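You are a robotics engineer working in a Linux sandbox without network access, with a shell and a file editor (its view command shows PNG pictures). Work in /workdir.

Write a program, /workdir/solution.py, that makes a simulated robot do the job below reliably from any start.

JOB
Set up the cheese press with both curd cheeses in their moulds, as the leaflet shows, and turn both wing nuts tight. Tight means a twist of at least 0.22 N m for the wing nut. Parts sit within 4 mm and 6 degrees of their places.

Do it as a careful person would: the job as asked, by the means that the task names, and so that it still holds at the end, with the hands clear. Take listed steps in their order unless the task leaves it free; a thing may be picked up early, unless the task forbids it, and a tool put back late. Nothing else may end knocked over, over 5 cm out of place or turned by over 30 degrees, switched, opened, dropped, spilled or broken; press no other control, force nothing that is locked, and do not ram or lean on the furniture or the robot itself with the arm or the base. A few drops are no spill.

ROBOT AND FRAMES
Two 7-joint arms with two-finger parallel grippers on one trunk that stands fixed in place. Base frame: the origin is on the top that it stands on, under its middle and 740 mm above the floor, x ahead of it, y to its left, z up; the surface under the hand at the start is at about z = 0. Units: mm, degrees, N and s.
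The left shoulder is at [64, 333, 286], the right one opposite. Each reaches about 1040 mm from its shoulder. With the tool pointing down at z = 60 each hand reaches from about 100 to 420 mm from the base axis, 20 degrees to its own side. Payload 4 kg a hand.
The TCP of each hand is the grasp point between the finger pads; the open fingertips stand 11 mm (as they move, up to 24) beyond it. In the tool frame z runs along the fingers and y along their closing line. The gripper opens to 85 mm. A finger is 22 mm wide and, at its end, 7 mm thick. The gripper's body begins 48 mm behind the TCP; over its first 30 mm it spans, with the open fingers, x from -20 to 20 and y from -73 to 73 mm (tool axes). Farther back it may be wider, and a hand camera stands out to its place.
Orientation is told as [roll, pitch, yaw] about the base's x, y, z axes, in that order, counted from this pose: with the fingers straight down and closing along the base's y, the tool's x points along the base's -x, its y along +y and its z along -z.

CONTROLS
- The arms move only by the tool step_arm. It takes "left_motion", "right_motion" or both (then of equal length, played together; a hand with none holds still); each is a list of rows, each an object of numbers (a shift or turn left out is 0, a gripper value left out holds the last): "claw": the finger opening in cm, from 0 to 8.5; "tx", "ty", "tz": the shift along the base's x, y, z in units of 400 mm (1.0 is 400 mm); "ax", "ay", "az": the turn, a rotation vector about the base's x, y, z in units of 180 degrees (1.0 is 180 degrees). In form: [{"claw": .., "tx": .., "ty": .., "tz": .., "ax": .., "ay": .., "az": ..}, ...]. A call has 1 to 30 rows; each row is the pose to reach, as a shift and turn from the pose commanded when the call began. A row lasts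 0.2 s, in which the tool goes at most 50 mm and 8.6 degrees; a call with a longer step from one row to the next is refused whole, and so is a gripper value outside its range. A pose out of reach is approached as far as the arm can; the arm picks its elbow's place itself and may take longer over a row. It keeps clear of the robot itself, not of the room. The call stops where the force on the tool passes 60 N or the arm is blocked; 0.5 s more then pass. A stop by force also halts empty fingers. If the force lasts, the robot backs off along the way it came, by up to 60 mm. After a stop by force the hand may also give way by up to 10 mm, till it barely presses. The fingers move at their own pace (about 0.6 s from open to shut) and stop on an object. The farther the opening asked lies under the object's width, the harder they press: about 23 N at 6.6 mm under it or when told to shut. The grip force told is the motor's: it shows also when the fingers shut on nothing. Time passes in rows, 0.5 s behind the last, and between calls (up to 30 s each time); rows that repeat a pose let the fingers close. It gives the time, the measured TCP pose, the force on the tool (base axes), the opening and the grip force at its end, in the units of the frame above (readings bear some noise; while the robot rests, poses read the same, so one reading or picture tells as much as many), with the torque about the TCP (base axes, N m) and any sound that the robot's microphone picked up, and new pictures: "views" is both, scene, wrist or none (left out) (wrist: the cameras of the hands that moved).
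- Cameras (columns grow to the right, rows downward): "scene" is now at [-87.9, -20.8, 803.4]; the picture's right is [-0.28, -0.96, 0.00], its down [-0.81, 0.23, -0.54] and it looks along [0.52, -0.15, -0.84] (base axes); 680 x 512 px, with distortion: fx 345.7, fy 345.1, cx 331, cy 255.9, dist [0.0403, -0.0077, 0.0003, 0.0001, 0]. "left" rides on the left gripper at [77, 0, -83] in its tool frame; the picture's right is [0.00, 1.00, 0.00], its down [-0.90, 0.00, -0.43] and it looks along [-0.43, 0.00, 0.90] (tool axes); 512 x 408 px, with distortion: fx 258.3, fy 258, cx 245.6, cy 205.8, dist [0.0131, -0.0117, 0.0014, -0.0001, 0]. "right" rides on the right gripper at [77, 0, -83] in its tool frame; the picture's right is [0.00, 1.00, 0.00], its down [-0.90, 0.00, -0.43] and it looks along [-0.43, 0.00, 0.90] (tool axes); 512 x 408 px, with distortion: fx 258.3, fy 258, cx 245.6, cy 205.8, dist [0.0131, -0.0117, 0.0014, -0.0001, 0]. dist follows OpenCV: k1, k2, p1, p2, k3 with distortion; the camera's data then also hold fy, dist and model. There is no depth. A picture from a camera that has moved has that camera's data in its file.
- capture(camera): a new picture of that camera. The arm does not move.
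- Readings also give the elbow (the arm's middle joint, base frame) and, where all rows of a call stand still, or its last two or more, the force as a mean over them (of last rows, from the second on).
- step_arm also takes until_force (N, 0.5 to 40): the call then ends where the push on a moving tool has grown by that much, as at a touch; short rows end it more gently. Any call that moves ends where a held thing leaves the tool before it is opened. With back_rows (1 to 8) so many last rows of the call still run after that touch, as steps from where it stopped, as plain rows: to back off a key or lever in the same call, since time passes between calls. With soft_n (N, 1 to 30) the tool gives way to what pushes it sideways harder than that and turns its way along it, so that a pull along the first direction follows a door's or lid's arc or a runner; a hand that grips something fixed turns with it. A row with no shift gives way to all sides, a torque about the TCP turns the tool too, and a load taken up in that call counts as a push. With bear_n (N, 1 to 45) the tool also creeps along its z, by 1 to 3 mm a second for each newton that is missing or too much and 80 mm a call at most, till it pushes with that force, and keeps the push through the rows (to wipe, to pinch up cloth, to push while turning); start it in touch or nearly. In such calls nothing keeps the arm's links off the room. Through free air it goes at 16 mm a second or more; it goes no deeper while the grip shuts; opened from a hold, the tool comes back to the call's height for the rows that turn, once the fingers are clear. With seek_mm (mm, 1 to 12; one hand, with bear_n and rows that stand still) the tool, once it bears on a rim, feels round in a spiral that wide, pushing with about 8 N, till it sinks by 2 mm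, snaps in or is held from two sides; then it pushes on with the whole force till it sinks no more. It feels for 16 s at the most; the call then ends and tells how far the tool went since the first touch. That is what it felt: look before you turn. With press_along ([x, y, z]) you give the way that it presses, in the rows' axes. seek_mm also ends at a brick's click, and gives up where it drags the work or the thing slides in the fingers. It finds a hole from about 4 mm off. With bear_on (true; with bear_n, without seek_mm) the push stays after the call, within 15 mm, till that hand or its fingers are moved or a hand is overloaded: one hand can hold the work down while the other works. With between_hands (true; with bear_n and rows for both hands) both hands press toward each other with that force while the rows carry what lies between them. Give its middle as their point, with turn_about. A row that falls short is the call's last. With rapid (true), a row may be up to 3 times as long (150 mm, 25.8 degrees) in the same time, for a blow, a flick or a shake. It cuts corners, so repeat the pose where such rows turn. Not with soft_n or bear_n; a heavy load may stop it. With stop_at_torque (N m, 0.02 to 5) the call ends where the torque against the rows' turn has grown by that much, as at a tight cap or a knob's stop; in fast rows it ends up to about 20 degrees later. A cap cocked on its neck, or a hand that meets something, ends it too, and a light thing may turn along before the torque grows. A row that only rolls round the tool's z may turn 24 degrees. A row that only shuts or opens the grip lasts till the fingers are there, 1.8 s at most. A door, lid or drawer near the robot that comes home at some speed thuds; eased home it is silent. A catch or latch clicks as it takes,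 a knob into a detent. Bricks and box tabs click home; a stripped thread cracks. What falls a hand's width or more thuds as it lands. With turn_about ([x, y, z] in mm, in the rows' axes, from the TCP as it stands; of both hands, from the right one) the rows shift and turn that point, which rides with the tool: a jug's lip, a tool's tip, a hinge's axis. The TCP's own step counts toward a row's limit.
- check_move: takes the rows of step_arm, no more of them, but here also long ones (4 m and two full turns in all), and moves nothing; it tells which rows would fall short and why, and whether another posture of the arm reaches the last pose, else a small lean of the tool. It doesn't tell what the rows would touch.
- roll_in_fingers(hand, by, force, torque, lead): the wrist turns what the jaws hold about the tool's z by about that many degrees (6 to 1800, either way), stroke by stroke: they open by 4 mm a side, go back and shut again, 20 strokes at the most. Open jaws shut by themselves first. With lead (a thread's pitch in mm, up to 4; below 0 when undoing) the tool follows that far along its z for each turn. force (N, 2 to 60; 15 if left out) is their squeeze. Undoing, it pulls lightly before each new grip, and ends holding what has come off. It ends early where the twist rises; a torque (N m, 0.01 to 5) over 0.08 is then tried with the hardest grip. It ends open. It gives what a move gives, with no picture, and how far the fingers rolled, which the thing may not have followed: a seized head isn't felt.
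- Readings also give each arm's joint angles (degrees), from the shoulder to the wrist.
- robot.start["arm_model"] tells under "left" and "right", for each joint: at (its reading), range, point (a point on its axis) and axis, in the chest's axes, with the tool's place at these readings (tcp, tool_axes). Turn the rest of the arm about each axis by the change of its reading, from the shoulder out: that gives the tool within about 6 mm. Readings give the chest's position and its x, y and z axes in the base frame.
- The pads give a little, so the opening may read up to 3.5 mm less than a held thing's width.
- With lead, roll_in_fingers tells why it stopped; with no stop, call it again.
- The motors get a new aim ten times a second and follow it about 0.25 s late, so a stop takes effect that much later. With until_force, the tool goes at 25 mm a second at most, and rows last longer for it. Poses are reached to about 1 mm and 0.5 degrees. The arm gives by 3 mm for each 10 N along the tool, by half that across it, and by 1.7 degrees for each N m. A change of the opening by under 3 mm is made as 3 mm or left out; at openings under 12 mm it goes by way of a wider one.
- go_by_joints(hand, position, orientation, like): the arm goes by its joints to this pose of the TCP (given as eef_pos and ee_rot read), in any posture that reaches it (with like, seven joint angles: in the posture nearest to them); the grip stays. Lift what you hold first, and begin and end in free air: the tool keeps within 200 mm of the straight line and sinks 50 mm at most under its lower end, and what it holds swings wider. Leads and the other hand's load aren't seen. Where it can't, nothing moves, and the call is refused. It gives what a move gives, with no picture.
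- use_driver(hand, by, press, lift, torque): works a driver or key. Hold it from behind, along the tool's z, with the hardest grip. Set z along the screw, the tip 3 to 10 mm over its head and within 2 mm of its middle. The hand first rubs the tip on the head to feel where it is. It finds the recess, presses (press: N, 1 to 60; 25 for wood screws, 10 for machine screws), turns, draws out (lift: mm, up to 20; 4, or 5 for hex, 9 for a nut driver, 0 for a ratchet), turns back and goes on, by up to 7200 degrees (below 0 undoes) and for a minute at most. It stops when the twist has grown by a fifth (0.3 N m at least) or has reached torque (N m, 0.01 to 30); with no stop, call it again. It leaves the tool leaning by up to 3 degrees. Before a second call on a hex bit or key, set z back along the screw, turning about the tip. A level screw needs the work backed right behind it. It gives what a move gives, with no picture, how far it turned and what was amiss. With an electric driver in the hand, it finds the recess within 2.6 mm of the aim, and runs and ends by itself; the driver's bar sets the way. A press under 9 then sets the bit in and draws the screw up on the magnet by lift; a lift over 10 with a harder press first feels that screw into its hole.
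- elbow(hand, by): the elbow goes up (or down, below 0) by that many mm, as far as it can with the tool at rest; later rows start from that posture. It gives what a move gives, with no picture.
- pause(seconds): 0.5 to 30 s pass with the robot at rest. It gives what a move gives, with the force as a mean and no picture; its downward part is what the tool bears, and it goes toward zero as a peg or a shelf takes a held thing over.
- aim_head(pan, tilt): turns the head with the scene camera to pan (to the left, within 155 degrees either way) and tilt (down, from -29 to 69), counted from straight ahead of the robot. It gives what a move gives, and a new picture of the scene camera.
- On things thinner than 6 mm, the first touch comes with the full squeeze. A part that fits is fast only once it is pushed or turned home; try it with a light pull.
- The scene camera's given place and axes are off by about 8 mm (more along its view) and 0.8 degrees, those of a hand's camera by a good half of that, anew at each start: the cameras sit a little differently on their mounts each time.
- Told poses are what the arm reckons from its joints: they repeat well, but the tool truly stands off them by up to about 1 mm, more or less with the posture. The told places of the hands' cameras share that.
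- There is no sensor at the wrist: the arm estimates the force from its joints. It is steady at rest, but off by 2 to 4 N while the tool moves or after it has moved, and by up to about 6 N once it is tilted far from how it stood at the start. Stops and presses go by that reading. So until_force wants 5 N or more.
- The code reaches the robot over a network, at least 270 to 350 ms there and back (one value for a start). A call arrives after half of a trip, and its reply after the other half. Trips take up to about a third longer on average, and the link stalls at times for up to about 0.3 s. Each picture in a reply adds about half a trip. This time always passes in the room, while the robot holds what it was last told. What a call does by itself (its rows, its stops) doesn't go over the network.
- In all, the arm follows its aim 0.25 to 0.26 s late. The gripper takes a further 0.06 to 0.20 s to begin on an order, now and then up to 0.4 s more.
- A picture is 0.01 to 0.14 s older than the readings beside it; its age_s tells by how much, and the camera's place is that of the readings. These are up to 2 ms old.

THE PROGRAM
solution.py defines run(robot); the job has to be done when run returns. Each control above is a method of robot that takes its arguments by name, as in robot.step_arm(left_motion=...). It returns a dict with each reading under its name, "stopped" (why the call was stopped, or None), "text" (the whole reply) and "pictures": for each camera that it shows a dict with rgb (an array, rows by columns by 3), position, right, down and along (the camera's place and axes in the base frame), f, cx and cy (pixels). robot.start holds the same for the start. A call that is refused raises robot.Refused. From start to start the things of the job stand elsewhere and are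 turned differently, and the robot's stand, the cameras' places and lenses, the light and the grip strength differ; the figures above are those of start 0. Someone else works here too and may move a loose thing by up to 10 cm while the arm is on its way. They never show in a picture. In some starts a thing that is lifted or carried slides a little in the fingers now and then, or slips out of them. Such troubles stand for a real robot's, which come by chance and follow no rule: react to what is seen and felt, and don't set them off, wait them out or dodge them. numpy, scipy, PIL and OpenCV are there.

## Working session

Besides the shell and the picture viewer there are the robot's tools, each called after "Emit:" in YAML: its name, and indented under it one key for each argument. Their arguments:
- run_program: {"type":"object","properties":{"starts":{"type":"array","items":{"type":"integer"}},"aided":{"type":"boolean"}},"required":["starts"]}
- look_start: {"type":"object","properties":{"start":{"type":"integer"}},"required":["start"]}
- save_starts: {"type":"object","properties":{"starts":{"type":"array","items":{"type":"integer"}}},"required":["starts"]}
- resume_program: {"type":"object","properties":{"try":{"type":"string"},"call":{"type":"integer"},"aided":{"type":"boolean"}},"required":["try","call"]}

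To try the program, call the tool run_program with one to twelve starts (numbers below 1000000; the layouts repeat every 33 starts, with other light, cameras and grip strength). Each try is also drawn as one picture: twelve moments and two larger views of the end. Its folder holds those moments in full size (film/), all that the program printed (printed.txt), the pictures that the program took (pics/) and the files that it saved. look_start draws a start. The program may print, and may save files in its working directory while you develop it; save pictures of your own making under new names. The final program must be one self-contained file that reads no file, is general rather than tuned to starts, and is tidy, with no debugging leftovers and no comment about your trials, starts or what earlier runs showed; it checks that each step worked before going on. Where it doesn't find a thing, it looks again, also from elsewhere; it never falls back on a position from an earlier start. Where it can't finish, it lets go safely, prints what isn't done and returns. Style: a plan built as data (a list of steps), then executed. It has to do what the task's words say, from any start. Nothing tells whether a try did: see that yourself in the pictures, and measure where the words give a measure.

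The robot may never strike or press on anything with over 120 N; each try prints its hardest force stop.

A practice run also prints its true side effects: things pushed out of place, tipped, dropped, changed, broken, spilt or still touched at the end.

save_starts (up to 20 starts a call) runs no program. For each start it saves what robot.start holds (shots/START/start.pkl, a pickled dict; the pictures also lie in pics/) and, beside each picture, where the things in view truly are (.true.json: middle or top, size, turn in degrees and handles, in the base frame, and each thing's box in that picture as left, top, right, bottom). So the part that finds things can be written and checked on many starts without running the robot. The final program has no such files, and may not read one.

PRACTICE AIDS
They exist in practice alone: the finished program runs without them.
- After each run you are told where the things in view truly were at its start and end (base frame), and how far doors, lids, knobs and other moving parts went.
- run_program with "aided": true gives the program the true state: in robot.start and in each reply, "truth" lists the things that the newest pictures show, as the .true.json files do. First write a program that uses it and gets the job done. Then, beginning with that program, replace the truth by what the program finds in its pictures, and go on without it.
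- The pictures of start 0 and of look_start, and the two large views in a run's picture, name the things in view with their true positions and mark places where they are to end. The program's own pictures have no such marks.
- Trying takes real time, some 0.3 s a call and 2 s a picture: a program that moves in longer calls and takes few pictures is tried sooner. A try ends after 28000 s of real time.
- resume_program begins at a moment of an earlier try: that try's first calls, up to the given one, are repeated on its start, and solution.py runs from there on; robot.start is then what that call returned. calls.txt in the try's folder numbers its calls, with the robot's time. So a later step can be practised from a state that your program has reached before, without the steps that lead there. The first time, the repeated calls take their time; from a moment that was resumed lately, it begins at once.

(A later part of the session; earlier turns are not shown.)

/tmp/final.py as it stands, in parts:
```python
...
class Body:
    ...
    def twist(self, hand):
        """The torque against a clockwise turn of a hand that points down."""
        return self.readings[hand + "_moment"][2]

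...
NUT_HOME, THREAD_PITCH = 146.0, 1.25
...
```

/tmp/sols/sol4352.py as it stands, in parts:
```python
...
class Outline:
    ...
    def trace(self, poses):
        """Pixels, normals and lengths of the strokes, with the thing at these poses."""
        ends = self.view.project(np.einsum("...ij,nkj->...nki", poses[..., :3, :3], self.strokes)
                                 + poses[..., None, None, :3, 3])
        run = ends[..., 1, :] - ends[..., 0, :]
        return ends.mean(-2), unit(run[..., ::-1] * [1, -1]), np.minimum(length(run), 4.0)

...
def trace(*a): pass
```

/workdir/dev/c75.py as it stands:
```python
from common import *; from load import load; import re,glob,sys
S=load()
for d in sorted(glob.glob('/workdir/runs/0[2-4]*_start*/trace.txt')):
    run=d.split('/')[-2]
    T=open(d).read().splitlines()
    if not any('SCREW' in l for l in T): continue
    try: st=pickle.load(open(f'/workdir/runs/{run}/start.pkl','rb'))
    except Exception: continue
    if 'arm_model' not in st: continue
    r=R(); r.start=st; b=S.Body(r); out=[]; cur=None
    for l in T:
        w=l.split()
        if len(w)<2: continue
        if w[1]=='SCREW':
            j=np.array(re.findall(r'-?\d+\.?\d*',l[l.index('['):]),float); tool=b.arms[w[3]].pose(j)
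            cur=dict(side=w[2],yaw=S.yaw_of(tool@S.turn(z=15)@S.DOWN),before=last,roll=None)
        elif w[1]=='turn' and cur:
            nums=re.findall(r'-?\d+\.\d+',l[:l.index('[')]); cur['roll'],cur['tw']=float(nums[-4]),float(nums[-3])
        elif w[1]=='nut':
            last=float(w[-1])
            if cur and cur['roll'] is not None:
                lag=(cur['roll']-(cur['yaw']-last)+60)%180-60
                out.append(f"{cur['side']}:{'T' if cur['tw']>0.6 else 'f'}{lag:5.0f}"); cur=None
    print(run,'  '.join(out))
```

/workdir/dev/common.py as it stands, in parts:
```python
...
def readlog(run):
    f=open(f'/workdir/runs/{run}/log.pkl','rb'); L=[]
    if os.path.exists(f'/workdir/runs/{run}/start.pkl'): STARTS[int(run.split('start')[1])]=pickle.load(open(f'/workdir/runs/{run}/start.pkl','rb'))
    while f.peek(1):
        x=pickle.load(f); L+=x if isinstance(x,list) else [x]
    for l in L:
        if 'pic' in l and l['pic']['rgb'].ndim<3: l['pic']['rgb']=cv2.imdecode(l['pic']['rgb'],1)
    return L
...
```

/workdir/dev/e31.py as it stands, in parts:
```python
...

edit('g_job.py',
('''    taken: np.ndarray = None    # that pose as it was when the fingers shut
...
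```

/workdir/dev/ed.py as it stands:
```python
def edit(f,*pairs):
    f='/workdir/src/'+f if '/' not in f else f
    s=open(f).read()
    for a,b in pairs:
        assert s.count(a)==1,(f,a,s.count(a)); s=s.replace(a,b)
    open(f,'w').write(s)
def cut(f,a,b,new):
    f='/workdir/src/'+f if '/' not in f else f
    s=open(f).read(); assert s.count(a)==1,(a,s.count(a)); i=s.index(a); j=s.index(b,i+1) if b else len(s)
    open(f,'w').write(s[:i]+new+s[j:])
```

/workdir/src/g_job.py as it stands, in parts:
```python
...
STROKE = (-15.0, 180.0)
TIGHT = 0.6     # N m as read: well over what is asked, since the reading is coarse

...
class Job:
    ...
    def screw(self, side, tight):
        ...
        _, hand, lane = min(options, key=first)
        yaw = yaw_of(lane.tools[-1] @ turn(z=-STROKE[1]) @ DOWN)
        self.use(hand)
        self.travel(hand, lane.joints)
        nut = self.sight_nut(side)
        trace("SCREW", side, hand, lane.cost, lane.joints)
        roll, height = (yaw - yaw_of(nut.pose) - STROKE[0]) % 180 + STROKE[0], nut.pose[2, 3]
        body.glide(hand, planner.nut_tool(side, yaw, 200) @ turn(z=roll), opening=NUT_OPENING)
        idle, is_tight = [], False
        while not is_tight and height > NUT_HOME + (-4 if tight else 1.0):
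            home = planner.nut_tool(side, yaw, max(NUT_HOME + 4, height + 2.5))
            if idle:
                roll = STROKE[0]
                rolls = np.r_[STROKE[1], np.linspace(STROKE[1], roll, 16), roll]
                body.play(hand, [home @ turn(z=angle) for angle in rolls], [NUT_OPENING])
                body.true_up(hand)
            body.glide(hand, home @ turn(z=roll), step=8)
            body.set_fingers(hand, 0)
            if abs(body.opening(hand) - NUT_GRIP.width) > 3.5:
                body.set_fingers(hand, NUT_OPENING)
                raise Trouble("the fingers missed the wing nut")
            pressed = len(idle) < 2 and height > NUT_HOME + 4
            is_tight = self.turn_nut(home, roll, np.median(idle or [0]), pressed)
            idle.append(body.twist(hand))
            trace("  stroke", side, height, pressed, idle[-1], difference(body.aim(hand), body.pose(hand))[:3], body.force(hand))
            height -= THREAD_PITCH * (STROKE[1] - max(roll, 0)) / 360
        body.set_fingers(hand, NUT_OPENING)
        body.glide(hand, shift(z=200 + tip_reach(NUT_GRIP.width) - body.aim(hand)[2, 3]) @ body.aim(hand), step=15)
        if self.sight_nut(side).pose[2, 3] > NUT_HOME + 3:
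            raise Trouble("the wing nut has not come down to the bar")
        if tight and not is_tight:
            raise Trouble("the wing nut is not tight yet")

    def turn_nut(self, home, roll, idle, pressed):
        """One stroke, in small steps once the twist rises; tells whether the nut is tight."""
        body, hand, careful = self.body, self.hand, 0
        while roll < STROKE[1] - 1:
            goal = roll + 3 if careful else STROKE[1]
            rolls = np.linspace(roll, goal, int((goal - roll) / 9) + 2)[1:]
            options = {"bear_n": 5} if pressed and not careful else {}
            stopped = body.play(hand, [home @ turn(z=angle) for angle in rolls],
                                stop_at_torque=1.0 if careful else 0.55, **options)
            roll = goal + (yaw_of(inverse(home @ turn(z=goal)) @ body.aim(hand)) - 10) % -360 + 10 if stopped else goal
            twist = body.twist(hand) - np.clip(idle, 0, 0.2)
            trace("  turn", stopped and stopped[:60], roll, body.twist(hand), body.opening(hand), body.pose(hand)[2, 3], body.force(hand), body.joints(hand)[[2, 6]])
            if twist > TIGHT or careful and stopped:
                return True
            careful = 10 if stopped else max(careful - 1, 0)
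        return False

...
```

Emit:
run_program:
  starts: [120,103]
  aided: true

```text
start 120: the program ran to its end; ended at 1268 s after 461 calls; force stops 0; side effects: none; picture: runs/045_start120/film.png
truly, at the start (base frame, mm): cheese press base middle [375.0, -136.0, 80.0], turned 175.0 degrees; whey tray middle [298.0, 205.0, 9.0], turned 0.0 degrees; wooden press bar middle [295.0, -366.0, 8.0], turned -106.0 degrees; red top bar middle [545.0, -393.0, 6.0], turned -101.0 degrees; cheese mould middle [469.0, 156.0, 24.0], turned -78.0 degrees; curd cheese middle [415.0, -432.0, 27.0], turned -49.0 degrees; wooden follower middle [560.0, 297.0, 14.0], turned 137.0 degrees; press spring middle [445.0, -497.0, 12.0], turned 135.0 degrees; cheese mould middle [558.0, 20.0, 24.0], turned 152.0 degrees; curd cheese middle [649.0, -434.0, 17.0], turned -167.0 degrees; wooden follower middle [405.0, 19.0, 14.0], turned 147.0 degrees; press spring middle [401.0, -526.0, 12.0], turned 73.0 degrees; wing nut middle [468.0, 264.0, 9.0], turned -84.0 degrees; wing nut middle [543.0, 181.0, 9.0], turned 139.0 degrees; cheese press leaflet middle [749.0, -74.0, 133.0], turned -90.0 degrees; curd board middle [400.0, -365.0, 5.0], turned -90.0 degrees
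truly, at the end (base frame, mm): cheese press base middle [375.0, -136.0, 80.0], turned 174.0 degrees; whey tray middle [375.0, -136.0, 33.0], turned -5.0 degrees; wooden press bar middle [375.0, -136.0, 102.0], turned 175.0 degrees; red top bar middle [376.0, -135.0, 140.0], turned -6.0 degrees; cheese mould middle [336.0, -132.0, 52.0], turned -38.0 degrees; wooden follower middle [337.0, -132.0, 80.0], turned 42.0 degrees; cheese mould middle [414.0, -139.0, 52.0], turned 147.0 degrees; wooden follower middle [414.0, -139.0, 80.0], turned 127.0 degrees; wing nut middle [477.0, -146.0, 154.0], turned -9.0 degrees; wing nut middle [274.0, -126.0, 155.0], turned -127.0 degrees
The press is set up and both wing nuts are tight.

start 103: the program ran to its end; ended at 1440 s after 508 calls; force stops 0; side effects: none; picture: runs/045_start103/film.png
truly, at the start (base frame, mm): cheese press base middle [354.0, -74.0, 80.0], turned 173.0 degrees; whey tray middle [248.0, 177.0, 9.0], turned 6.0 degrees; wooden press bar middle [392.0, -389.0, 8.0], turned -88.0 degrees; red top bar middle [447.0, -347.0, 6.0], turned -90.0 degrees; cheese mould middle [457.0, 115.0, 24.0], turned -23.0 degrees; curd cheese middle [574.0, -395.0, 17.0], turned -170.0 degrees; wooden follower middle [374.0, 275.0, 14.0], turned -87.0 degrees; press spring middle [337.0, -590.0, 12.0], turned 36.0 degrees; cheese mould middle [517.0, 263.0, 24.0], turned 51.0 degrees; curd cheese middle [258.0, -305.0, 23.0], turned 65.0 degrees; wooden follower middle [243.0, 383.0, 14.0], turned 38.0 degrees; wing nut middle [209.0, 282.0, 9.0], turned -115.0 degrees; wing nut middle [481.0, 365.0, 9.0], turned 139.0 degrees; cheese press leaflet middle [632.0, -83.0, 133.0],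 turned -94.0 degrees; curd board middle [300.0, -386.0, 5.0], turned -100.0 degrees
truly, at the end (base frame, mm): cheese press base middle [354.0, -74.0, 80.0], turned 173.0 degrees; whey tray middle [354.0, -73.0, 33.0], turned -7.0 degrees; wooden press bar middle [355.0, -74.0, 102.0], turned -7.0 degrees; red top bar middle [355.0, -74.0, 139.0], turned -8.0 degrees; cheese mould middle [393.0, -78.0, 52.0], turned 1.0 degrees; wooden follower middle [394.0, -78.0, 80.0], turned -79.0 degrees; press spring middle [254.0, -62.0, 121.0], turned 116.0 degrees; cheese mould middle [315.0, -69.0, 52.0], turned -17.0 degrees; wooden follower middle [316.0, -69.0, 80.0], turned 110.0 degrees; press spring middle [455.0, -87.0, 122.0], turned 130.0 degrees; wing nut middle [253.0, -61.0, 154.0], turned 138.0 degrees; wing nut middle [455.0, -87.0, 155.0], turned -70.0 degrees
set the first cheese in its place: the cheese has to be taken another way
set the second follower in its place: the right arm was stopped: stopped in row 6 (right hand): the held thing left the tool; the commanded pose is now the measured one
set the second spring in its place: the spring is not where it was
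The press is set up and both wing nuts are tight.
```

```bash
cd /workdir/dev; cat > c77.py <<'E'
from common import *; import sys
for run in sys.argv[1:]:
    L=readlog(run); print('==',run)
    for l in L[-8:]:
        print(l['calls'],l['hand'],[(np.round(t['centre']).tolist(),t['yaw'],t['tilt']) for t in l['truth'] if t['name']=='wing nut'],[(t['name'][:6],t['tilt']) for t in l['truth'] if 'bar' in t['name']])
E
python3 c77.py 045_start120 045_start103; for s in 120 103; do echo == $s; grep -h "  turn\|SCREW\|  nut" ../runs/045_start$s/trace.txt | grep -v "turn None 180" | cut -c1-120; done
```

```text
== 045_start120
313 left [([476.0, -146.0, 162.0], -110.0, 0), ([273.0, -126.0, 162.0], 129.0, 0)] [('wooden', 0), ('red to', 0)]
356 left [([477.0, -146.0, 162.0], -110.0, 0), ([273.0, -126.0, 156.0], 142.0, 0)] [('wooden', 0), ('red to', 0)]
358 left [([477.0, -146.0, 162.0], -110.0, 0), ([273.0, -126.0, 156.0], 142.0, 0)] [('wooden', 0), ('red to', 0)]
425 left [([477.0, -146.0, 154.0], -9.0, 0), ([274.0, -126.0, 156.0], 142.0, 0)] [('wooden', 0), ('red to', 0)]
427 left [([477.0, -146.0, 154.0], -9.0, 0), ([274.0, -126.0, 156.0], 142.0, 0)] [('wooden', 0), ('red to', 0)]
450 left [([477.0, -146.0, 154.0], -9.0, 0), ([274.0, -126.0, 155.0], -127.0, 0)] [('wooden', 0), ('red to', 0)]
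452 left [([477.0, -146.0, 154.0], -9.0, 0), ([274.0, -126.0, 155.0], -127.0, 0)] [('wooden', 0), ('red to', 0)]
459 left [([477.0, -146.0, 154.0], -9.0, 0), ([274.0, -126.0, 155.0], -127.0, 0)] [('wooden', 0), ('red to', 0)]
== 045_start103
370 left [([253.0, -61.0, 162.0], 175.0, 0), ([455.0, -87.0, 162.0], 58.0, 0)] [('wooden', 0), ('red to', 0)]
421 left [([253.0, -61.0, 154.0], 173.0, 0), ([455.0, -87.0, 162.0], 58.0, 0)] [('wooden', 0), ('red to', 0)]
423 left [([253.0, -61.0, 154.0], 173.0, 0), ([455.0, -87.0, 162.0], 58.0, 0)] [('wooden', 0), ('red to', 0)]
484 left [([253.0, -61.0, 154.0], 173.0, 0), ([455.0, -87.0, 155.0], -67.0, 0)] [('wooden', 0), ('red to', 0)]
486 left [([253.0, -61.0, 154.0], 173.0, 0), ([455.0, -87.0, 155.0], -67.0, 0)] [('wooden', 0), ('red to', 0)]
496 left [([253.0, -61.0, 154.0], 138.0, 0), ([455.0, -87.0, 155.0], -67.0, 0)] [('wooden', 0), ('red to', 0)]
498 left [([253.0, -61.0, 154.0], 138.0, 0), ([455.0, -87.0, 155.0], -67.0, 0)] [('wooden', 0), ('red to', 0)]
506 left [([253.0, -61.0, 154.0], 138.0, 0), ([455.0, -87.0, 155.0], -70.0, 0)] [('wooden', 0), ('red to', 0)]
== 120
825   nut -1 0.66 [-0.02  0.04 -0.38] 153.12 128.91
825 SCREW -1 left 1.68 [ 64.73  30.28   0.    81.28   0.    68.44 -64.71]
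962   nut -1 0.46 [-0.01 -0.06 -8.17] 145.33 140.79
972   nut 1 0.60 [-0.01  0.02 -0.57] 152.93 69.39
972 SCREW 1 left 1.94 [ 48.65  49.51   0.    45.12   0.    85.37 -48.64]
1174   turn stopped in row 22 (left hand): the torque grew by the amount 178.82 0.30 16.80 174.36 [-0.1  0.5  2.5] [  0.
1175   turn None 181.82 0.54 16.80 174.36 [0.9 0.  0.6] [ -0.1 147.3]
1184   turn stopped in row 4 (left hand): the torque grew by the amount  13.66 0.03 16.80 173.86 [1.8 0.4 0.4] [35.4 -6.
1186   turn None 16.66 0.51 17.20 173.86 [-0.7  0.4  1. ] [34.9 -4.2]
1187   turn None 19.66 0.63 17.20 173.86 [-0.3 -0.1  1.3] [34.2 -1.6]
1188   turn None 22.66 0.73 17.20 173.86 [ 1.6 -0.3  0.6] [33.5  1. ]
1191   nut 1 0.61 [ 0.04  0.06 -9.26] 144.24 171.14
1197   nut -1 0.62 [-0.01 -0.16 -6.89] 146.61 141.48
1197 SCREW -1 left 1.41 [ 64.74  30.2    0.    81.41   0.    68.38 -64.73]
1218   turn stopped in row 5 (left hand): the torque grew by the amount  17.20 0.07 16.80 173.95 [ 1.  -0.3  0.7] [ -7.6
1219   turn None 20.20 0.35 16.80 173.95 [ 1.6 -0.1  0.3] [ -8.1 -34.9]
1220   turn None 23.20 0.44 16.80 173.95 [0.  0.2 1. ] [ -8.8 -32.4]
1221   turn None 26.20 0.31 16.80 173.95 [-0.9  0.3  0.7] [ -9.7 -29.6]
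1222   turn None 29.20 0.41 16.80 173.95 [2.5 2.5 1. ] [-10.3 -27.3]
1223   turn None 32.20 0.40 16.80 173.95 [2.6 1.8 1.5] [-11.1 -24.6]
1224   turn None 35.20 0.49 16.80 173.95 [ 1.9 -0.1  1.8] [-11.9 -22.1]
1225   turn None 38.20 0.49 16.80 173.85 [0.1 0.9 3. ] [-12.7 -19.5]
1226   turn None 41.20 0.46 16.80 173.85 [-0.3  2.2  0.8] [-13.5 -16.8]
1227   turn None 44.20 0.48 16.80 173.85 [-0.1  1.2 -0.5] [-14.3 -14. ]
1228   turn None 47.20 0.57 16.80 173.85 [ 1.7 -0.2  1. ] [-15.  -11.6]
1234   turn stopped in row 11 (left hand): the torque grew by the amount 138.10 0.24 16.80 173.55 [1.1 0.7 0.3] [-38.5  
1235   turn None 141.10 0.87 17.20 173.55 [0.2 2.8 2.3] [-39.1  69.3]
1238   nut -1 0.42 [-0.1   0.18 -9.37] 144.13 53.09
1247   nut 1 0.71 [-0.01  0.06 -9.5 ] 144.00 170.59
1247 SCREW 1 left 1.81 [ 48.63  49.54   0.    45.06   0.    85.4  -48.62]
1255   turn stopped in row 5 (left hand): the torque grew by the amount  20.04 0.64 16.80 174.04 [ 0.3 -0.4  1.1] [ -8.3
1259   nut 1 0.62 [ 0.06  0.07 -9.05] 144.45 171.21
== 103
1021   nut -1 0.58 [ 0.26 -0.49  0.62] 154.12 175.26
1021 SCREW -1 left 1.44 [ 63.53  21.77   0.    95.25   0.    62.96 -93.52]
1184   nut -1 0.51 [-0.04  0.11 -8.23] 145.27 173.32
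1193   nut 1 0.50 [ 0.12 -0.53 -0.37] 153.13 57.94
1193 SCREW 1 left 1.83 [ 46.35  39.77   0.    64.14   0.    76.08 -61.33]
1383   turn stopped in row 13 (left hand): the torque grew by the amount 91.95 0.15 17.20 174.08 [0.6 0.4 0.1] [-21.   3
1384   turn None 94.95 0.64 17.60 174.08 [ 0.3 -0.1 -0.7] [-21.5  37.4]
1385   turn None 97.95 0.78 17.90 174.08 [ 1.2 -0.7 -0.9] [-22.2  39.8]
1388   nut 1 0.53 [-0.04  0.01 -8.56] 144.94 112.65
1396   nut -1 0.54 [-0.01 -0.45 -7.91] 145.59 171.83
1396 SCREW -1 left 1.64 [ 63.47  21.69   0.    95.39   0.    62.91 -63.46]
1405   turn stopped in row 7 (left hand): the torque grew by the amount  48.33 0.16 17.20 174.05 [ 1.1 -0.2 -0.5] [-16.6
1406   turn None 51.33 0.57 17.60 174.05 [ 1.2  0.3 -0.2] [-17.2  -6.6]
1407   turn None 54.33 0.51 17.60 174.05 [0.8 0.1 1.5] [-18.   -3.9]
1408   turn None 57.33 0.66 17.60 174.05 [0.6 0.5 1.7] [-18.7  -1.5]
1411   nut -1 0.51 [ 0.02  0.   -9.83] 143.67 137.27
1417   nut 1 0.53 [ 0.1  -0.35 -8.24] 145.26 112.72
1417 SCREW 1 left 1.50 [ 46.33  39.8    0.    64.08   0.    76.11 -61.31]
1427   turn stopped in row 6 (left hand): the torque grew by the amount  97.78 0.35 17.20 174.10 [ 0.8 -0.3 -0.3] [-25.5
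1428   turn None 100.78 0.89 18.50 174.10 [ 1.5 -0.2 -0.4] [-26.1  41.3]
1432   nut 1 0.51 [-0.    0.01 -8.61] 144.89 109.75
```

```bash
cd /workdir/dev; python3 c75.py | tail -2; cat > c78.py <<'E'
import re,glob,numpy as np
far=[];fin=[]
for d in sorted(glob.glob('/workdir/runs/0[2-4]*_start*/trace.txt')):
    run=d.split('/')[-2]
    if run.startswith('041'): continue
    cur=None
    for l in open(d):
        w=l.split()
        if len(w)<2: continue
        if w[1]=='SCREW': cur=[]; base=0; idle=[]
        elif w[1]=='turn' and cur is not None:
            nums=re.findall(r'-?\d+\.\d+',l[:l.index('[')]); roll,tw,op=map(float,nums[-4:-1])
            cur.append((base+roll,tw,np.median(idle or [0]),op,'stopped' in l))
        elif w[1]=='stroke' and cur is not None: base+=180; idle.append(float(w[5]))
        elif w[1]=='nut' and cur:
            if cur[-1][1]>0.6:
                fin.append(cur[-1][1])
                for r,tw,i,op,st in cur:
                    if cur[-1][0]-r>55: far.append((tw-np.clip(i,0,.2),tw,i,cur[-1][0]-r,run,st))
            cur=None
far.sort(reverse=True)
for f in far[:25]: print(np.round(f[:4],2),f[4:])
print(len(far),np.percentile(fin,[0,10,50,90,100]))
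E
python3 c78.py; grep stroke ../runs/045_start120/trace.txt | cut -c1-60 | tail -8
```

```text
045_start103 -1:f  -22  1:T   31  -1:T   30  1:T   31
045_start120 -1:f  -24  1:T   29  -1:T   29  1:T   26
[ 1.    1.    0.   88.63] ('023_start114', False)
[ 0.88  0.88  0.   85.63] ('023_start114', False)
[ 0.88  0.88  0.   65.07] ('024_start123', False)
[  0.87   0.87   0.   100.63] ('023_start114', False)
[ 0.85  0.85  0.   56.07] ('024_start123', False)
[ 0.84  0.84  0.   92.02] ('020_start104', False)
[ 0.83  0.83  0.   55.44] ('024_start125', False)
[ 0.82  0.82  0.   91.63] ('023_start114', False)
[  0.81   0.81   0.   106.63] ('023_start114', False)
[ 0.8   0.8   0.   71.07] ('024_start123', False)
[ 0.79  0.79  0.   74.07] ('024_start123', False)
[  0.77   0.77   0.   112.63] ('023_start114', False)
[  0.77   0.77   0.   103.63] ('023_start114', False)
[ 0.77  0.77  0.   68.07] ('024_start123', False)
[ 0.77  0.77  0.   62.07] ('024_start123', False)
[  0.76   0.76   0.   153.42] ('023_start114', False)
[ 0.76  0.76  0.   59.07] ('024_start123', False)
[  0.75   0.75   0.   119.23] ('023_start114', False)
[  0.75   0.75   0.   109.63] ('023_start114', False)
[ 0.75  0.75  0.   97.63] ('023_start114', False)
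[ 0.73  0.73  0.   94.63] ('023_start114', False)
[  0.69   0.69   0.   134.3 ] ('024_start123', False)
[ 0.69  0.69  0.   58.44] ('024_start125', False)
[  0.68   0.68   0.   150.42] ('023_start114', False)
[  0.68   0.68   0.   137.3 ] ('024_start123', False)
370 [0.61  0.636 0.78  1.1   1.44 ]
1126   stroke 1 147.01 False -0.03 [-0.15  0.11  0.37] [0.6 
1142   stroke 1 146.38 False -0.03 [-0.05  0.01  0.07] [0.1 
1158   stroke 1 145.76 False 0.05 [0.05 0.01 0.27] [-0.4  1.
1175   stroke 1 145.13 False 0.54 [ 0.55 -0.09  0.27] [0.9 0
1188   stroke 1 144.51 False 0.73 [ 0.45 -0.09 -0.23] [ 1.6 
1208   stroke -1 146.61 False 0.50 [-0.59 -0.29 -0.13] [-1.3
1235   stroke -1 146.07 False 0.87 [-0.69 -0.19 -0.53] [0.2 
1255   stroke 1 144.00 False 0.64 [-0.16 -0.46 -0.05] [ 0.3 
```

```bash
cd /workdir/runs; for r in 023_start114 024_start123 020_start104 024_start125; do echo == $r $(grep closed $r/trace.txt | tail -1); grep -h "  turn\|SCREW\|  nut" $r/trace.txt | sed 's/(.*hand): the torque grew by the amoun.\?//' | awk '/SCREW/{n++} n>=2' | cut -c1-100 | awk '{ if ($2=="turn") { if ($3=="None") printf "%s:%s/%s ", $4,$5,$6; else printf "STOP %s:%s/%s ", $7,$8,$9 } else print "\n" $0 }' | grep -v '^$'; done
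```

```text
== 023_start114 727 closed 18.10 28.40
871 SCREW 1 right 2.09 [ 49.12   6.02   0.   116.87  -0.01  57.11  55.85]
180.00:0.12/18.10 180.00:0.03/16.80 180.00:0.09/16.40 180.00:0.12/16.40 180.00:0.11/16.40 180.00:-0.03/16.40 180.00:-0.01/16.80 180.00:-0.04/16.40 180.00:0.11/16.40 180.00:0.05/16.40 180.00:0.02/16.40 180.00:0.12/16.80 STOP 171.73:0.02/16.80 174.73:0.41/16.80 177.73:0.41/17.20 180.73:0.30/17.20 STOP 9.52:0.13/16.80 12.52:0.38/17.20 15.52:0.36/17.20 18.52:0.30/17.60 21.52:0.49/17.60 24.52:0.52/17.60 27.52:0.53/17.60 30.52:0.49/17.60 33.52:0.66/17.60 36.52:0.61/17.60 39.52:0.60/17.60 STOP 49.77:0.12/17.20 52.77:0.47/17.20 55.77:0.72/17.60 
1054   nut 1 0.54 [-0.14  0.11 -8.83] 144.67 65.64
1060   nut -1 0.53 [-0.06 -0.01 -7.25] 146.25 68.07
1060 SCREW -1 right 1.64 [33.43 27.59  0.   85.88 -0.01 66.53 71.54]
STOP 174.73:-0.02/16.80 177.73:0.22/16.80 180.73:0.27/16.80 STOP 70.09:-0.04/16.80 73.09:0.20/16.80 76.09:0.25/17.20 79.09:0.34/17.20 82.09:0.44/17.20 85.09:0.40/17.20 88.09:0.38/17.20 91.09:0.37/17.20 94.09:0.53/17.20 97.09:0.51/17.20 100.09:0.46/17.20 STOP 154.84:0.29/17.20 157.84:0.57/17.20 160.84:0.53/17.60 163.84:0.61/17.60 166.84:0.65/17.60 169.84:0.64/17.60 172.84:0.70/17.60 175.84:0.65/18.10 178.84:0.69/18.10 181.84:0.68/18.10 STOP 2.14:-0.06/16.80 5.14:0.26/16.80 8.14:0.29/17.20 11.14:0.47/17.20 14.14:0.57/17.60 17.14:0.65/18.10 20.14:0.58/18.10 23.14:0.76/18.10 26.14:0.68/18.10 29.14:0.59/18.10 32.14:0.66/18.10 STOP 53.13:0.19/17.20 STOP 54.33:0.23/17.20 57.33:0.75/17.60 60.33:0.63/18.10 STOP 60.93:0.44/17.60 63.93:0.77/18.10 66.93:0.75/18.10 69.93:0.81/18.10 72.93:0.77/18.10 75.93:0.87/18.10 78.93:0.75/18.10 81.93:0.73/18.10 84.93:0.82/18.30 87.93:1.00/18.30 90.93:0.88/18.30 STOP 164.56:0.80/18.30 167.56:0.95/19.20 170.56:0.95/19.60 173.56:1.01/20.40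 176.56:1.10/21.10 
1158   nut -1 0.50 [ 0.15  0.04 -7.53] 145.97 128.02
1168   nut 1 0.47 [ 0.11  0.02 -7.73] 145.77 66.48
1168 SCREW 1 right 2.06 [ 49.26   6.12   0.   116.76  -0.01  57.12  55.72]
STOP 51.99:0.56/17.20 STOP 53.09:0.66/17.60 
1183   nut 1 0.58 [ 0.1  -0.08 -8.58] 144.92 66.28
== 024_start123 784 closed 16.80 26.80
968 SCREW 1 right 1.74 [52.1  29.27  0.   83.   -0.   67.72 67.9 ]
180.00:0.35/18.00 180.00:0.21/16.80 180.00:0.01/16.80 180.00:0.13/16.80 180.00:0.04/16.80 180.00:0.27/16.80 180.00:0.06/16.80 180.00:0.08/16.80 180.00:0.22/16.80 180.00:0.11/16.80 180.00:0.00/16.80 180.00:0.10/16.80 180.00:0.00/17.70 STOP 31.09:0.04/16.80 34.09:0.45/16.80 37.09:0.42/16.80 40.09:0.39/17.10 43.09:0.43/17.10 46.09:0.58/17.10 49.09:0.57/17.10 52.09:0.55/17.70 55.09:0.50/17.70 58.09:0.64/18.00 61.09:0.64/18.00 STOP 97.41:0.65/18.30 100.41:0.99/19.10 
1144   nut 1 0.49 [ 0.16 -0.45 -8.89] 144.61 36.85
1151   nut -1 0.54 [-0.17 -0.14 -8.39] 145.11 141.53
1151 SCREW -1 right 1.58 [75.12 32.66  0.   77.12 -0.   70.21 59.87]
180.00:0.33/16.80 STOP 20.45:0.08/16.80 23.45:0.39/16.80 26.45:0.30/17.10 29.45:0.48/17.10 32.45:0.56/17.10 35.45:0.40/17.10 38.45:0.65/17.10 41.45:0.68/17.10 44.45:0.69/17.10 47.45:0.49/17.10 50.45:0.55/17.10 STOP 101.68:0.34/17.10 104.68:0.79/17.70 107.68:0.80/18.00 110.68:0.77/18.00 113.68:0.88/18.30 116.68:0.77/18.30 119.68:0.76/18.30 122.68:0.85/18.30 125.68:0.89/18.30 128.68:0.91/18.30 131.68:0.91/18.30 STOP 174.33:0.83/19.10 STOP 175.15:0.84/19.10 STOP 175.75:0.78/19.10 178.75:1.20/20.00 
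1206   nut -1 0.50 [-0.15 -0.19 -7.74] 145.76 155.64
1217   nut 1 0.40 [ 0.09  0.03 -7.16] 146.34 37.43
1217 SCREW 1 right 1.83 [52.17 29.34  0.   82.88 -0.   67.76 67.83]
STOP 96.20:0.78/17.10 
1231   nut 1 0.53 [ 0.14 -0.3  -9.09] 144.41 36.76
== 020_start104 741 closed 16.60 20.60
910 SCREW 1 left 2.09 [ 52.08   6.76   0.   116.     0.01  57.24 -52.08]
180.00:0.08/17.90 180.00:0.07/16.60 180.00:0.13/16.60 180.00:-0.03/16.60 180.00:0.02/16.60 180.00:0.07/16.60 180.00:-0.02/16.60 180.00:0.08/16.60 180.00:0.10/16.60 180.00:0.15/16.60 180.00:-0.09/16.60 180.00:-0.04/16.60 180.00:0.11/16.60 STOP 138.34:0.29/17.60 141.34:0.39/17.60 144.34:0.50/17.60 147.34:0.51/17.90 150.34:0.51/17.90 153.34:0.34/17.90 156.34:0.50/17.90 159.34:0.47/17.90 162.34:0.57/17.90 165.34:0.67/18.20 
1090   nut 1 0.39 [ 0.01 -0.11 -9.71] 143.79 32.03
1102   nut -1 0.42 [ 0.05 -0.06 -6.53] 146.97 6.60
1102 SCREW -1 left 1.93 [ 19.23  14.5    0.   106.03   0.01  59.48 -64.22]
180.00:0.20/17.30 STOP 24.89:0.16/16.60 27.89:0.29/17.30 30.89:0.38/17.30 33.89:0.43/17.30 36.89:0.45/17.30 39.89:0.33/17.30 42.89:0.36/17.30 45.89:0.38/17.30 48.89:0.33/17.30 51.89:0.38/17.30 54.89:0.42/17.30 180.00:0.55/17.90 STOP 0.07:-0.01/16.60 3.07:0.29/17.30 6.07:0.44/17.60 9.07:0.58/17.90 12.07:0.49/17.90 15.07:0.63/17.90 18.07:0.64/17.90 21.07:0.68/17.90 24.07:0.58/17.90 27.07:0.84/17.90 30.07:0.68/17.90 STOP 107.09:0.43/18.90 110.09:0.76/19.50 113.09:0.87/20.50 116.09:0.91/20.80 119.09:1.00/21.80 
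1176   nut -1 0.60 [-0.04 -0.   -7.14] 146.36 128.09
1185   nut 1 0.40 [ 0.01  0.02 -7.92] 145.58 30.71
1185 SCREW 1 left 1.81 [ 52.04   6.92   0.   115.81   0.01  57.27 -52.04]
STOP 163.30:0.50/17.60 STOP 164.93:0.67/18.20 
1203   nut 1 0.33 [ 0.06 -0.21 -7.09] 146.41 29.99
== 024_start125 833 closed 18.00 33.50
1002 SCREW 1 left 1.88 [ 48.94  14.59   0.   105.92  -0.    59.49 -63.95]
180.00:0.06/18.00 180.00:-0.06/16.70 180.00:-0.14/16.30 180.00:0.02/16.70 180.00:-0.04/16.70 180.00:-0.01/16.70 180.00:0.05/16.70 180.00:-0.16/16.70 180.00:-0.08/16.30 180.00:-0.05/16.70 180.00:-0.03/16.70 180.00:0.01/16.30 180.00:0.25/16.70 STOP 13.95:-0.13/16.70 16.95:0.21/16.70 19.95:0.24/17.30 22.95:0.33/17.30 25.95:0.33/17.30 28.95:0.30/17.30 31.95:0.35/17.70 34.95:0.36/17.70 37.95:0.29/17.70 40.95:0.41/17.70 43.95:0.57/17.70 STOP 74.74:0.23/17.30 77.74:0.63/17.70 
1180   nut 1 0.56 [-0.14 -0.06 -7.92] 145.58 133.29
1187   nut -1 0.44 [ 0.03 -0.05 -6.  ] 147.50 6.72
1187 SCREW -1 left 1.56 [ 19.63  19.4    0.    98.95  -0.    61.64 -64.64]
STOP 178.26:0.17/17.30 181.26:0.36/17.30 STOP 9.82:-0.06/16.70 12.82:0.31/17.30 15.82:0.28/17.30 18.82:0.19/17.30 21.82:0.27/17.30 24.82:0.37/17.30 27.82:0.32/17.30 30.82:0.23/17.30 33.82:0.30/17.30 36.82:0.32/17.30 39.82:0.44/17.30 STOP 106.99:0.13/17.30 109.99:0.38/17.30 112.99:0.69/17.70 115.99:0.83/17.70 118.99:0.69/18.00 121.99:0.66/18.00 124.99:0.62/18.00 127.99:0.81/18.00 130.99:0.78/18.00 133.99:0.70/18.00 136.99:0.82/18.00 STOP 168.43:0.82/19.00 171.43:1.16/20.40 
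1242   nut -1 0.43 [-0.03  0.04 -6.25] 147.25 74.07
1252   nut 1 0.48 [-0.01  0.06 -6.73] 146.77 133.76
1252 SCREW 1 left 1.82 [ 48.88  14.61   0.   105.89  -0.    59.49 -63.89]
STOP 75.37:0.46/17.30 STOP 76.74:0.63/17.70 
1268   nut 1 0.55 [-0.15 -0.08 -8.02] 145.48 132.85
```

```bash
cd /workdir/dev; cat > c79.py <<'E'
import re,glob,numpy as np
free=[]
for d in sorted(glob.glob('/workdir/runs/0[2-4]*_start*/trace.txt')):
    run=d.split('/')[-2]; cur=None;k=0
    for l in open(d):
        w=l.split()
        if len(w)<2: continue
        if w[1]=='SCREW': cur=[];k+=1
        elif w[1]=='turn' and cur is not None:
            nums=re.findall(r'-?\d+\.\d+',l[:l.index('[')]); roll,tw,op=map(float,nums[-4:-1]); cur.append(tw)
        elif w[1]=='nut' and cur:
            if k<=2: free+=cur[2:9]
            cur=None
print(len(free),np.mean(free),np.std(free),np.percentile(free,[0,1,10,50,90,99,100]))
E
python3 c79.py
```

```text
700 0.044871428571428576 0.11023797912160911 [-0.29   -0.1701 -0.09    0.04    0.19    0.34    0.39  ]
```

```bash
cd /workdir/dev; grep -n "idle" ../src/g_job.py | tail -8; python3 - <<'E'
from ed import edit
edit('g_job.py',
("TIGHT = 0.6     # N m as read","TIGHT = 0.7     # N m as read"),
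("        idle, is_tight = [], False\n","        strokes, is_tight = 0, False\n"),
("            if idle:\n","            if strokes:\n"),
("""            pressed = len(idle) < 2 and height > NUT_HOME + 4
            is_tight = self.turn_nut(home, roll, np.median(idle or [0]), pressed)
            idle.append(body.twist(hand))
""","""            is_tight = self.turn_nut(home, roll, pressed=strokes < 2 and height > NUT_HOME + 4)
            strokes += 1
"""),
("side, height, pressed, idle[-1], difference","side, height, strokes, body.twist(hand), difference"),
("    def turn_nut(self, home, roll, idle, pressed):","    def turn_nut(self, home, roll, pressed):"),
("            twist = body.twist(hand) - np.clip(idle, 0, 0.2)\n",""),
("            if twist > TIGHT or careful and stopped:","            if body.twist(hand) > TIGHT or careful and stopped:"))
E
python3 final.py && python3 unused.py ../solution.py; cp ../solution.py ../final_046.py; rm -rf ../src_046; cp -r ../src ../src_046; diff ../final_040.py ../solution.py
```

```text
792:        idle, is_tight = [], False
795:            if idle:
805:            pressed = len(idle) < 2 and height > NUT_HOME + 4
806:            is_tight = self.turn_nut(home, roll, np.median(idle or [0]), pressed)
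807:            idle.append(body.twist(hand))
808:            trace("  stroke", side, height, pressed, idle[-1], difference(body.aim(hand), body.pose(hand))[:3], body.force(hand))
817:    def turn_nut(self, home, roll, idle, pressed):
827:            twist = body.twist(hand) - np.clip(idle, 0, 0.2)
2497 lines; over 120: 0 max 120
1482c1482,1483
<         if match < max(least, 0.85 * LOOKS[thing.kind].match):
---
>         share = 0.65 if thing.sure and thing.kind == "spring" else 0.85     # thin wire shows faintly in some light
>         if match < max(least, share * LOOKS[thing.kind].match):
1497,1498c1498,1499
<         found = [thing for thing in find(view, kinds, self.things(), self.area)
<                  if thing.sure or not any(thing.kind == old.kind and thing.overlaps(old) for old in self.refuted)]
---
>         found = [thing for thing in find(view, kinds, self.things(), self.area) if thing.sure
>                  or not any(thing.kind == old.kind and thing.overlaps(old) for old in self.loose + self.refuted)]
1624c1625
< TIGHT = 0.6     # N m as read: well over what is asked, since the reading is coarse
---
> TIGHT = 0.7     # N m as read: well over what is asked, since the reading is coarse
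2398c2399
<         idle, is_tight = [], False
---
>         strokes, is_tight = 0, False
2401c2402
<             if idle:
---
>             if strokes:
2411,2413c2412,2413
<             pressed = len(idle) < 2 and height > NUT_HOME + 4
<             is_tight = self.turn_nut(home, roll, np.median(idle or [0]), pressed)
<             idle.append(body.twist(hand))
---
>             is_tight = self.turn_nut(home, roll, pressed=strokes < 2 and height > NUT_HOME + 4)
>             strokes += 1
2415,2416d2414
<         if is_tight:
<             body.glide(hand, body.aim(hand) @ turn(z=-15))
2424c2422
<     def turn_nut(self, home, roll, idle, pressed):
---
>     def turn_nut(self, home, roll, pressed):
2431c2429,2430
<             stopped = body.play(hand, [home @ turn(z=angle) for angle in rolls], stop_at_torque=0.55, **options)
---
>             stopped = body.play(hand, [home @ turn(z=angle) for angle in rolls],
>                                 stop_at_torque=1.0 if careful else 0.55, **options)
2433,2434c2432
<             twist = body.twist(hand) - max(idle, 0)
<             if twist > TIGHT:
---
>             if body.twist(hand) > TIGHT or careful and stopped:
```

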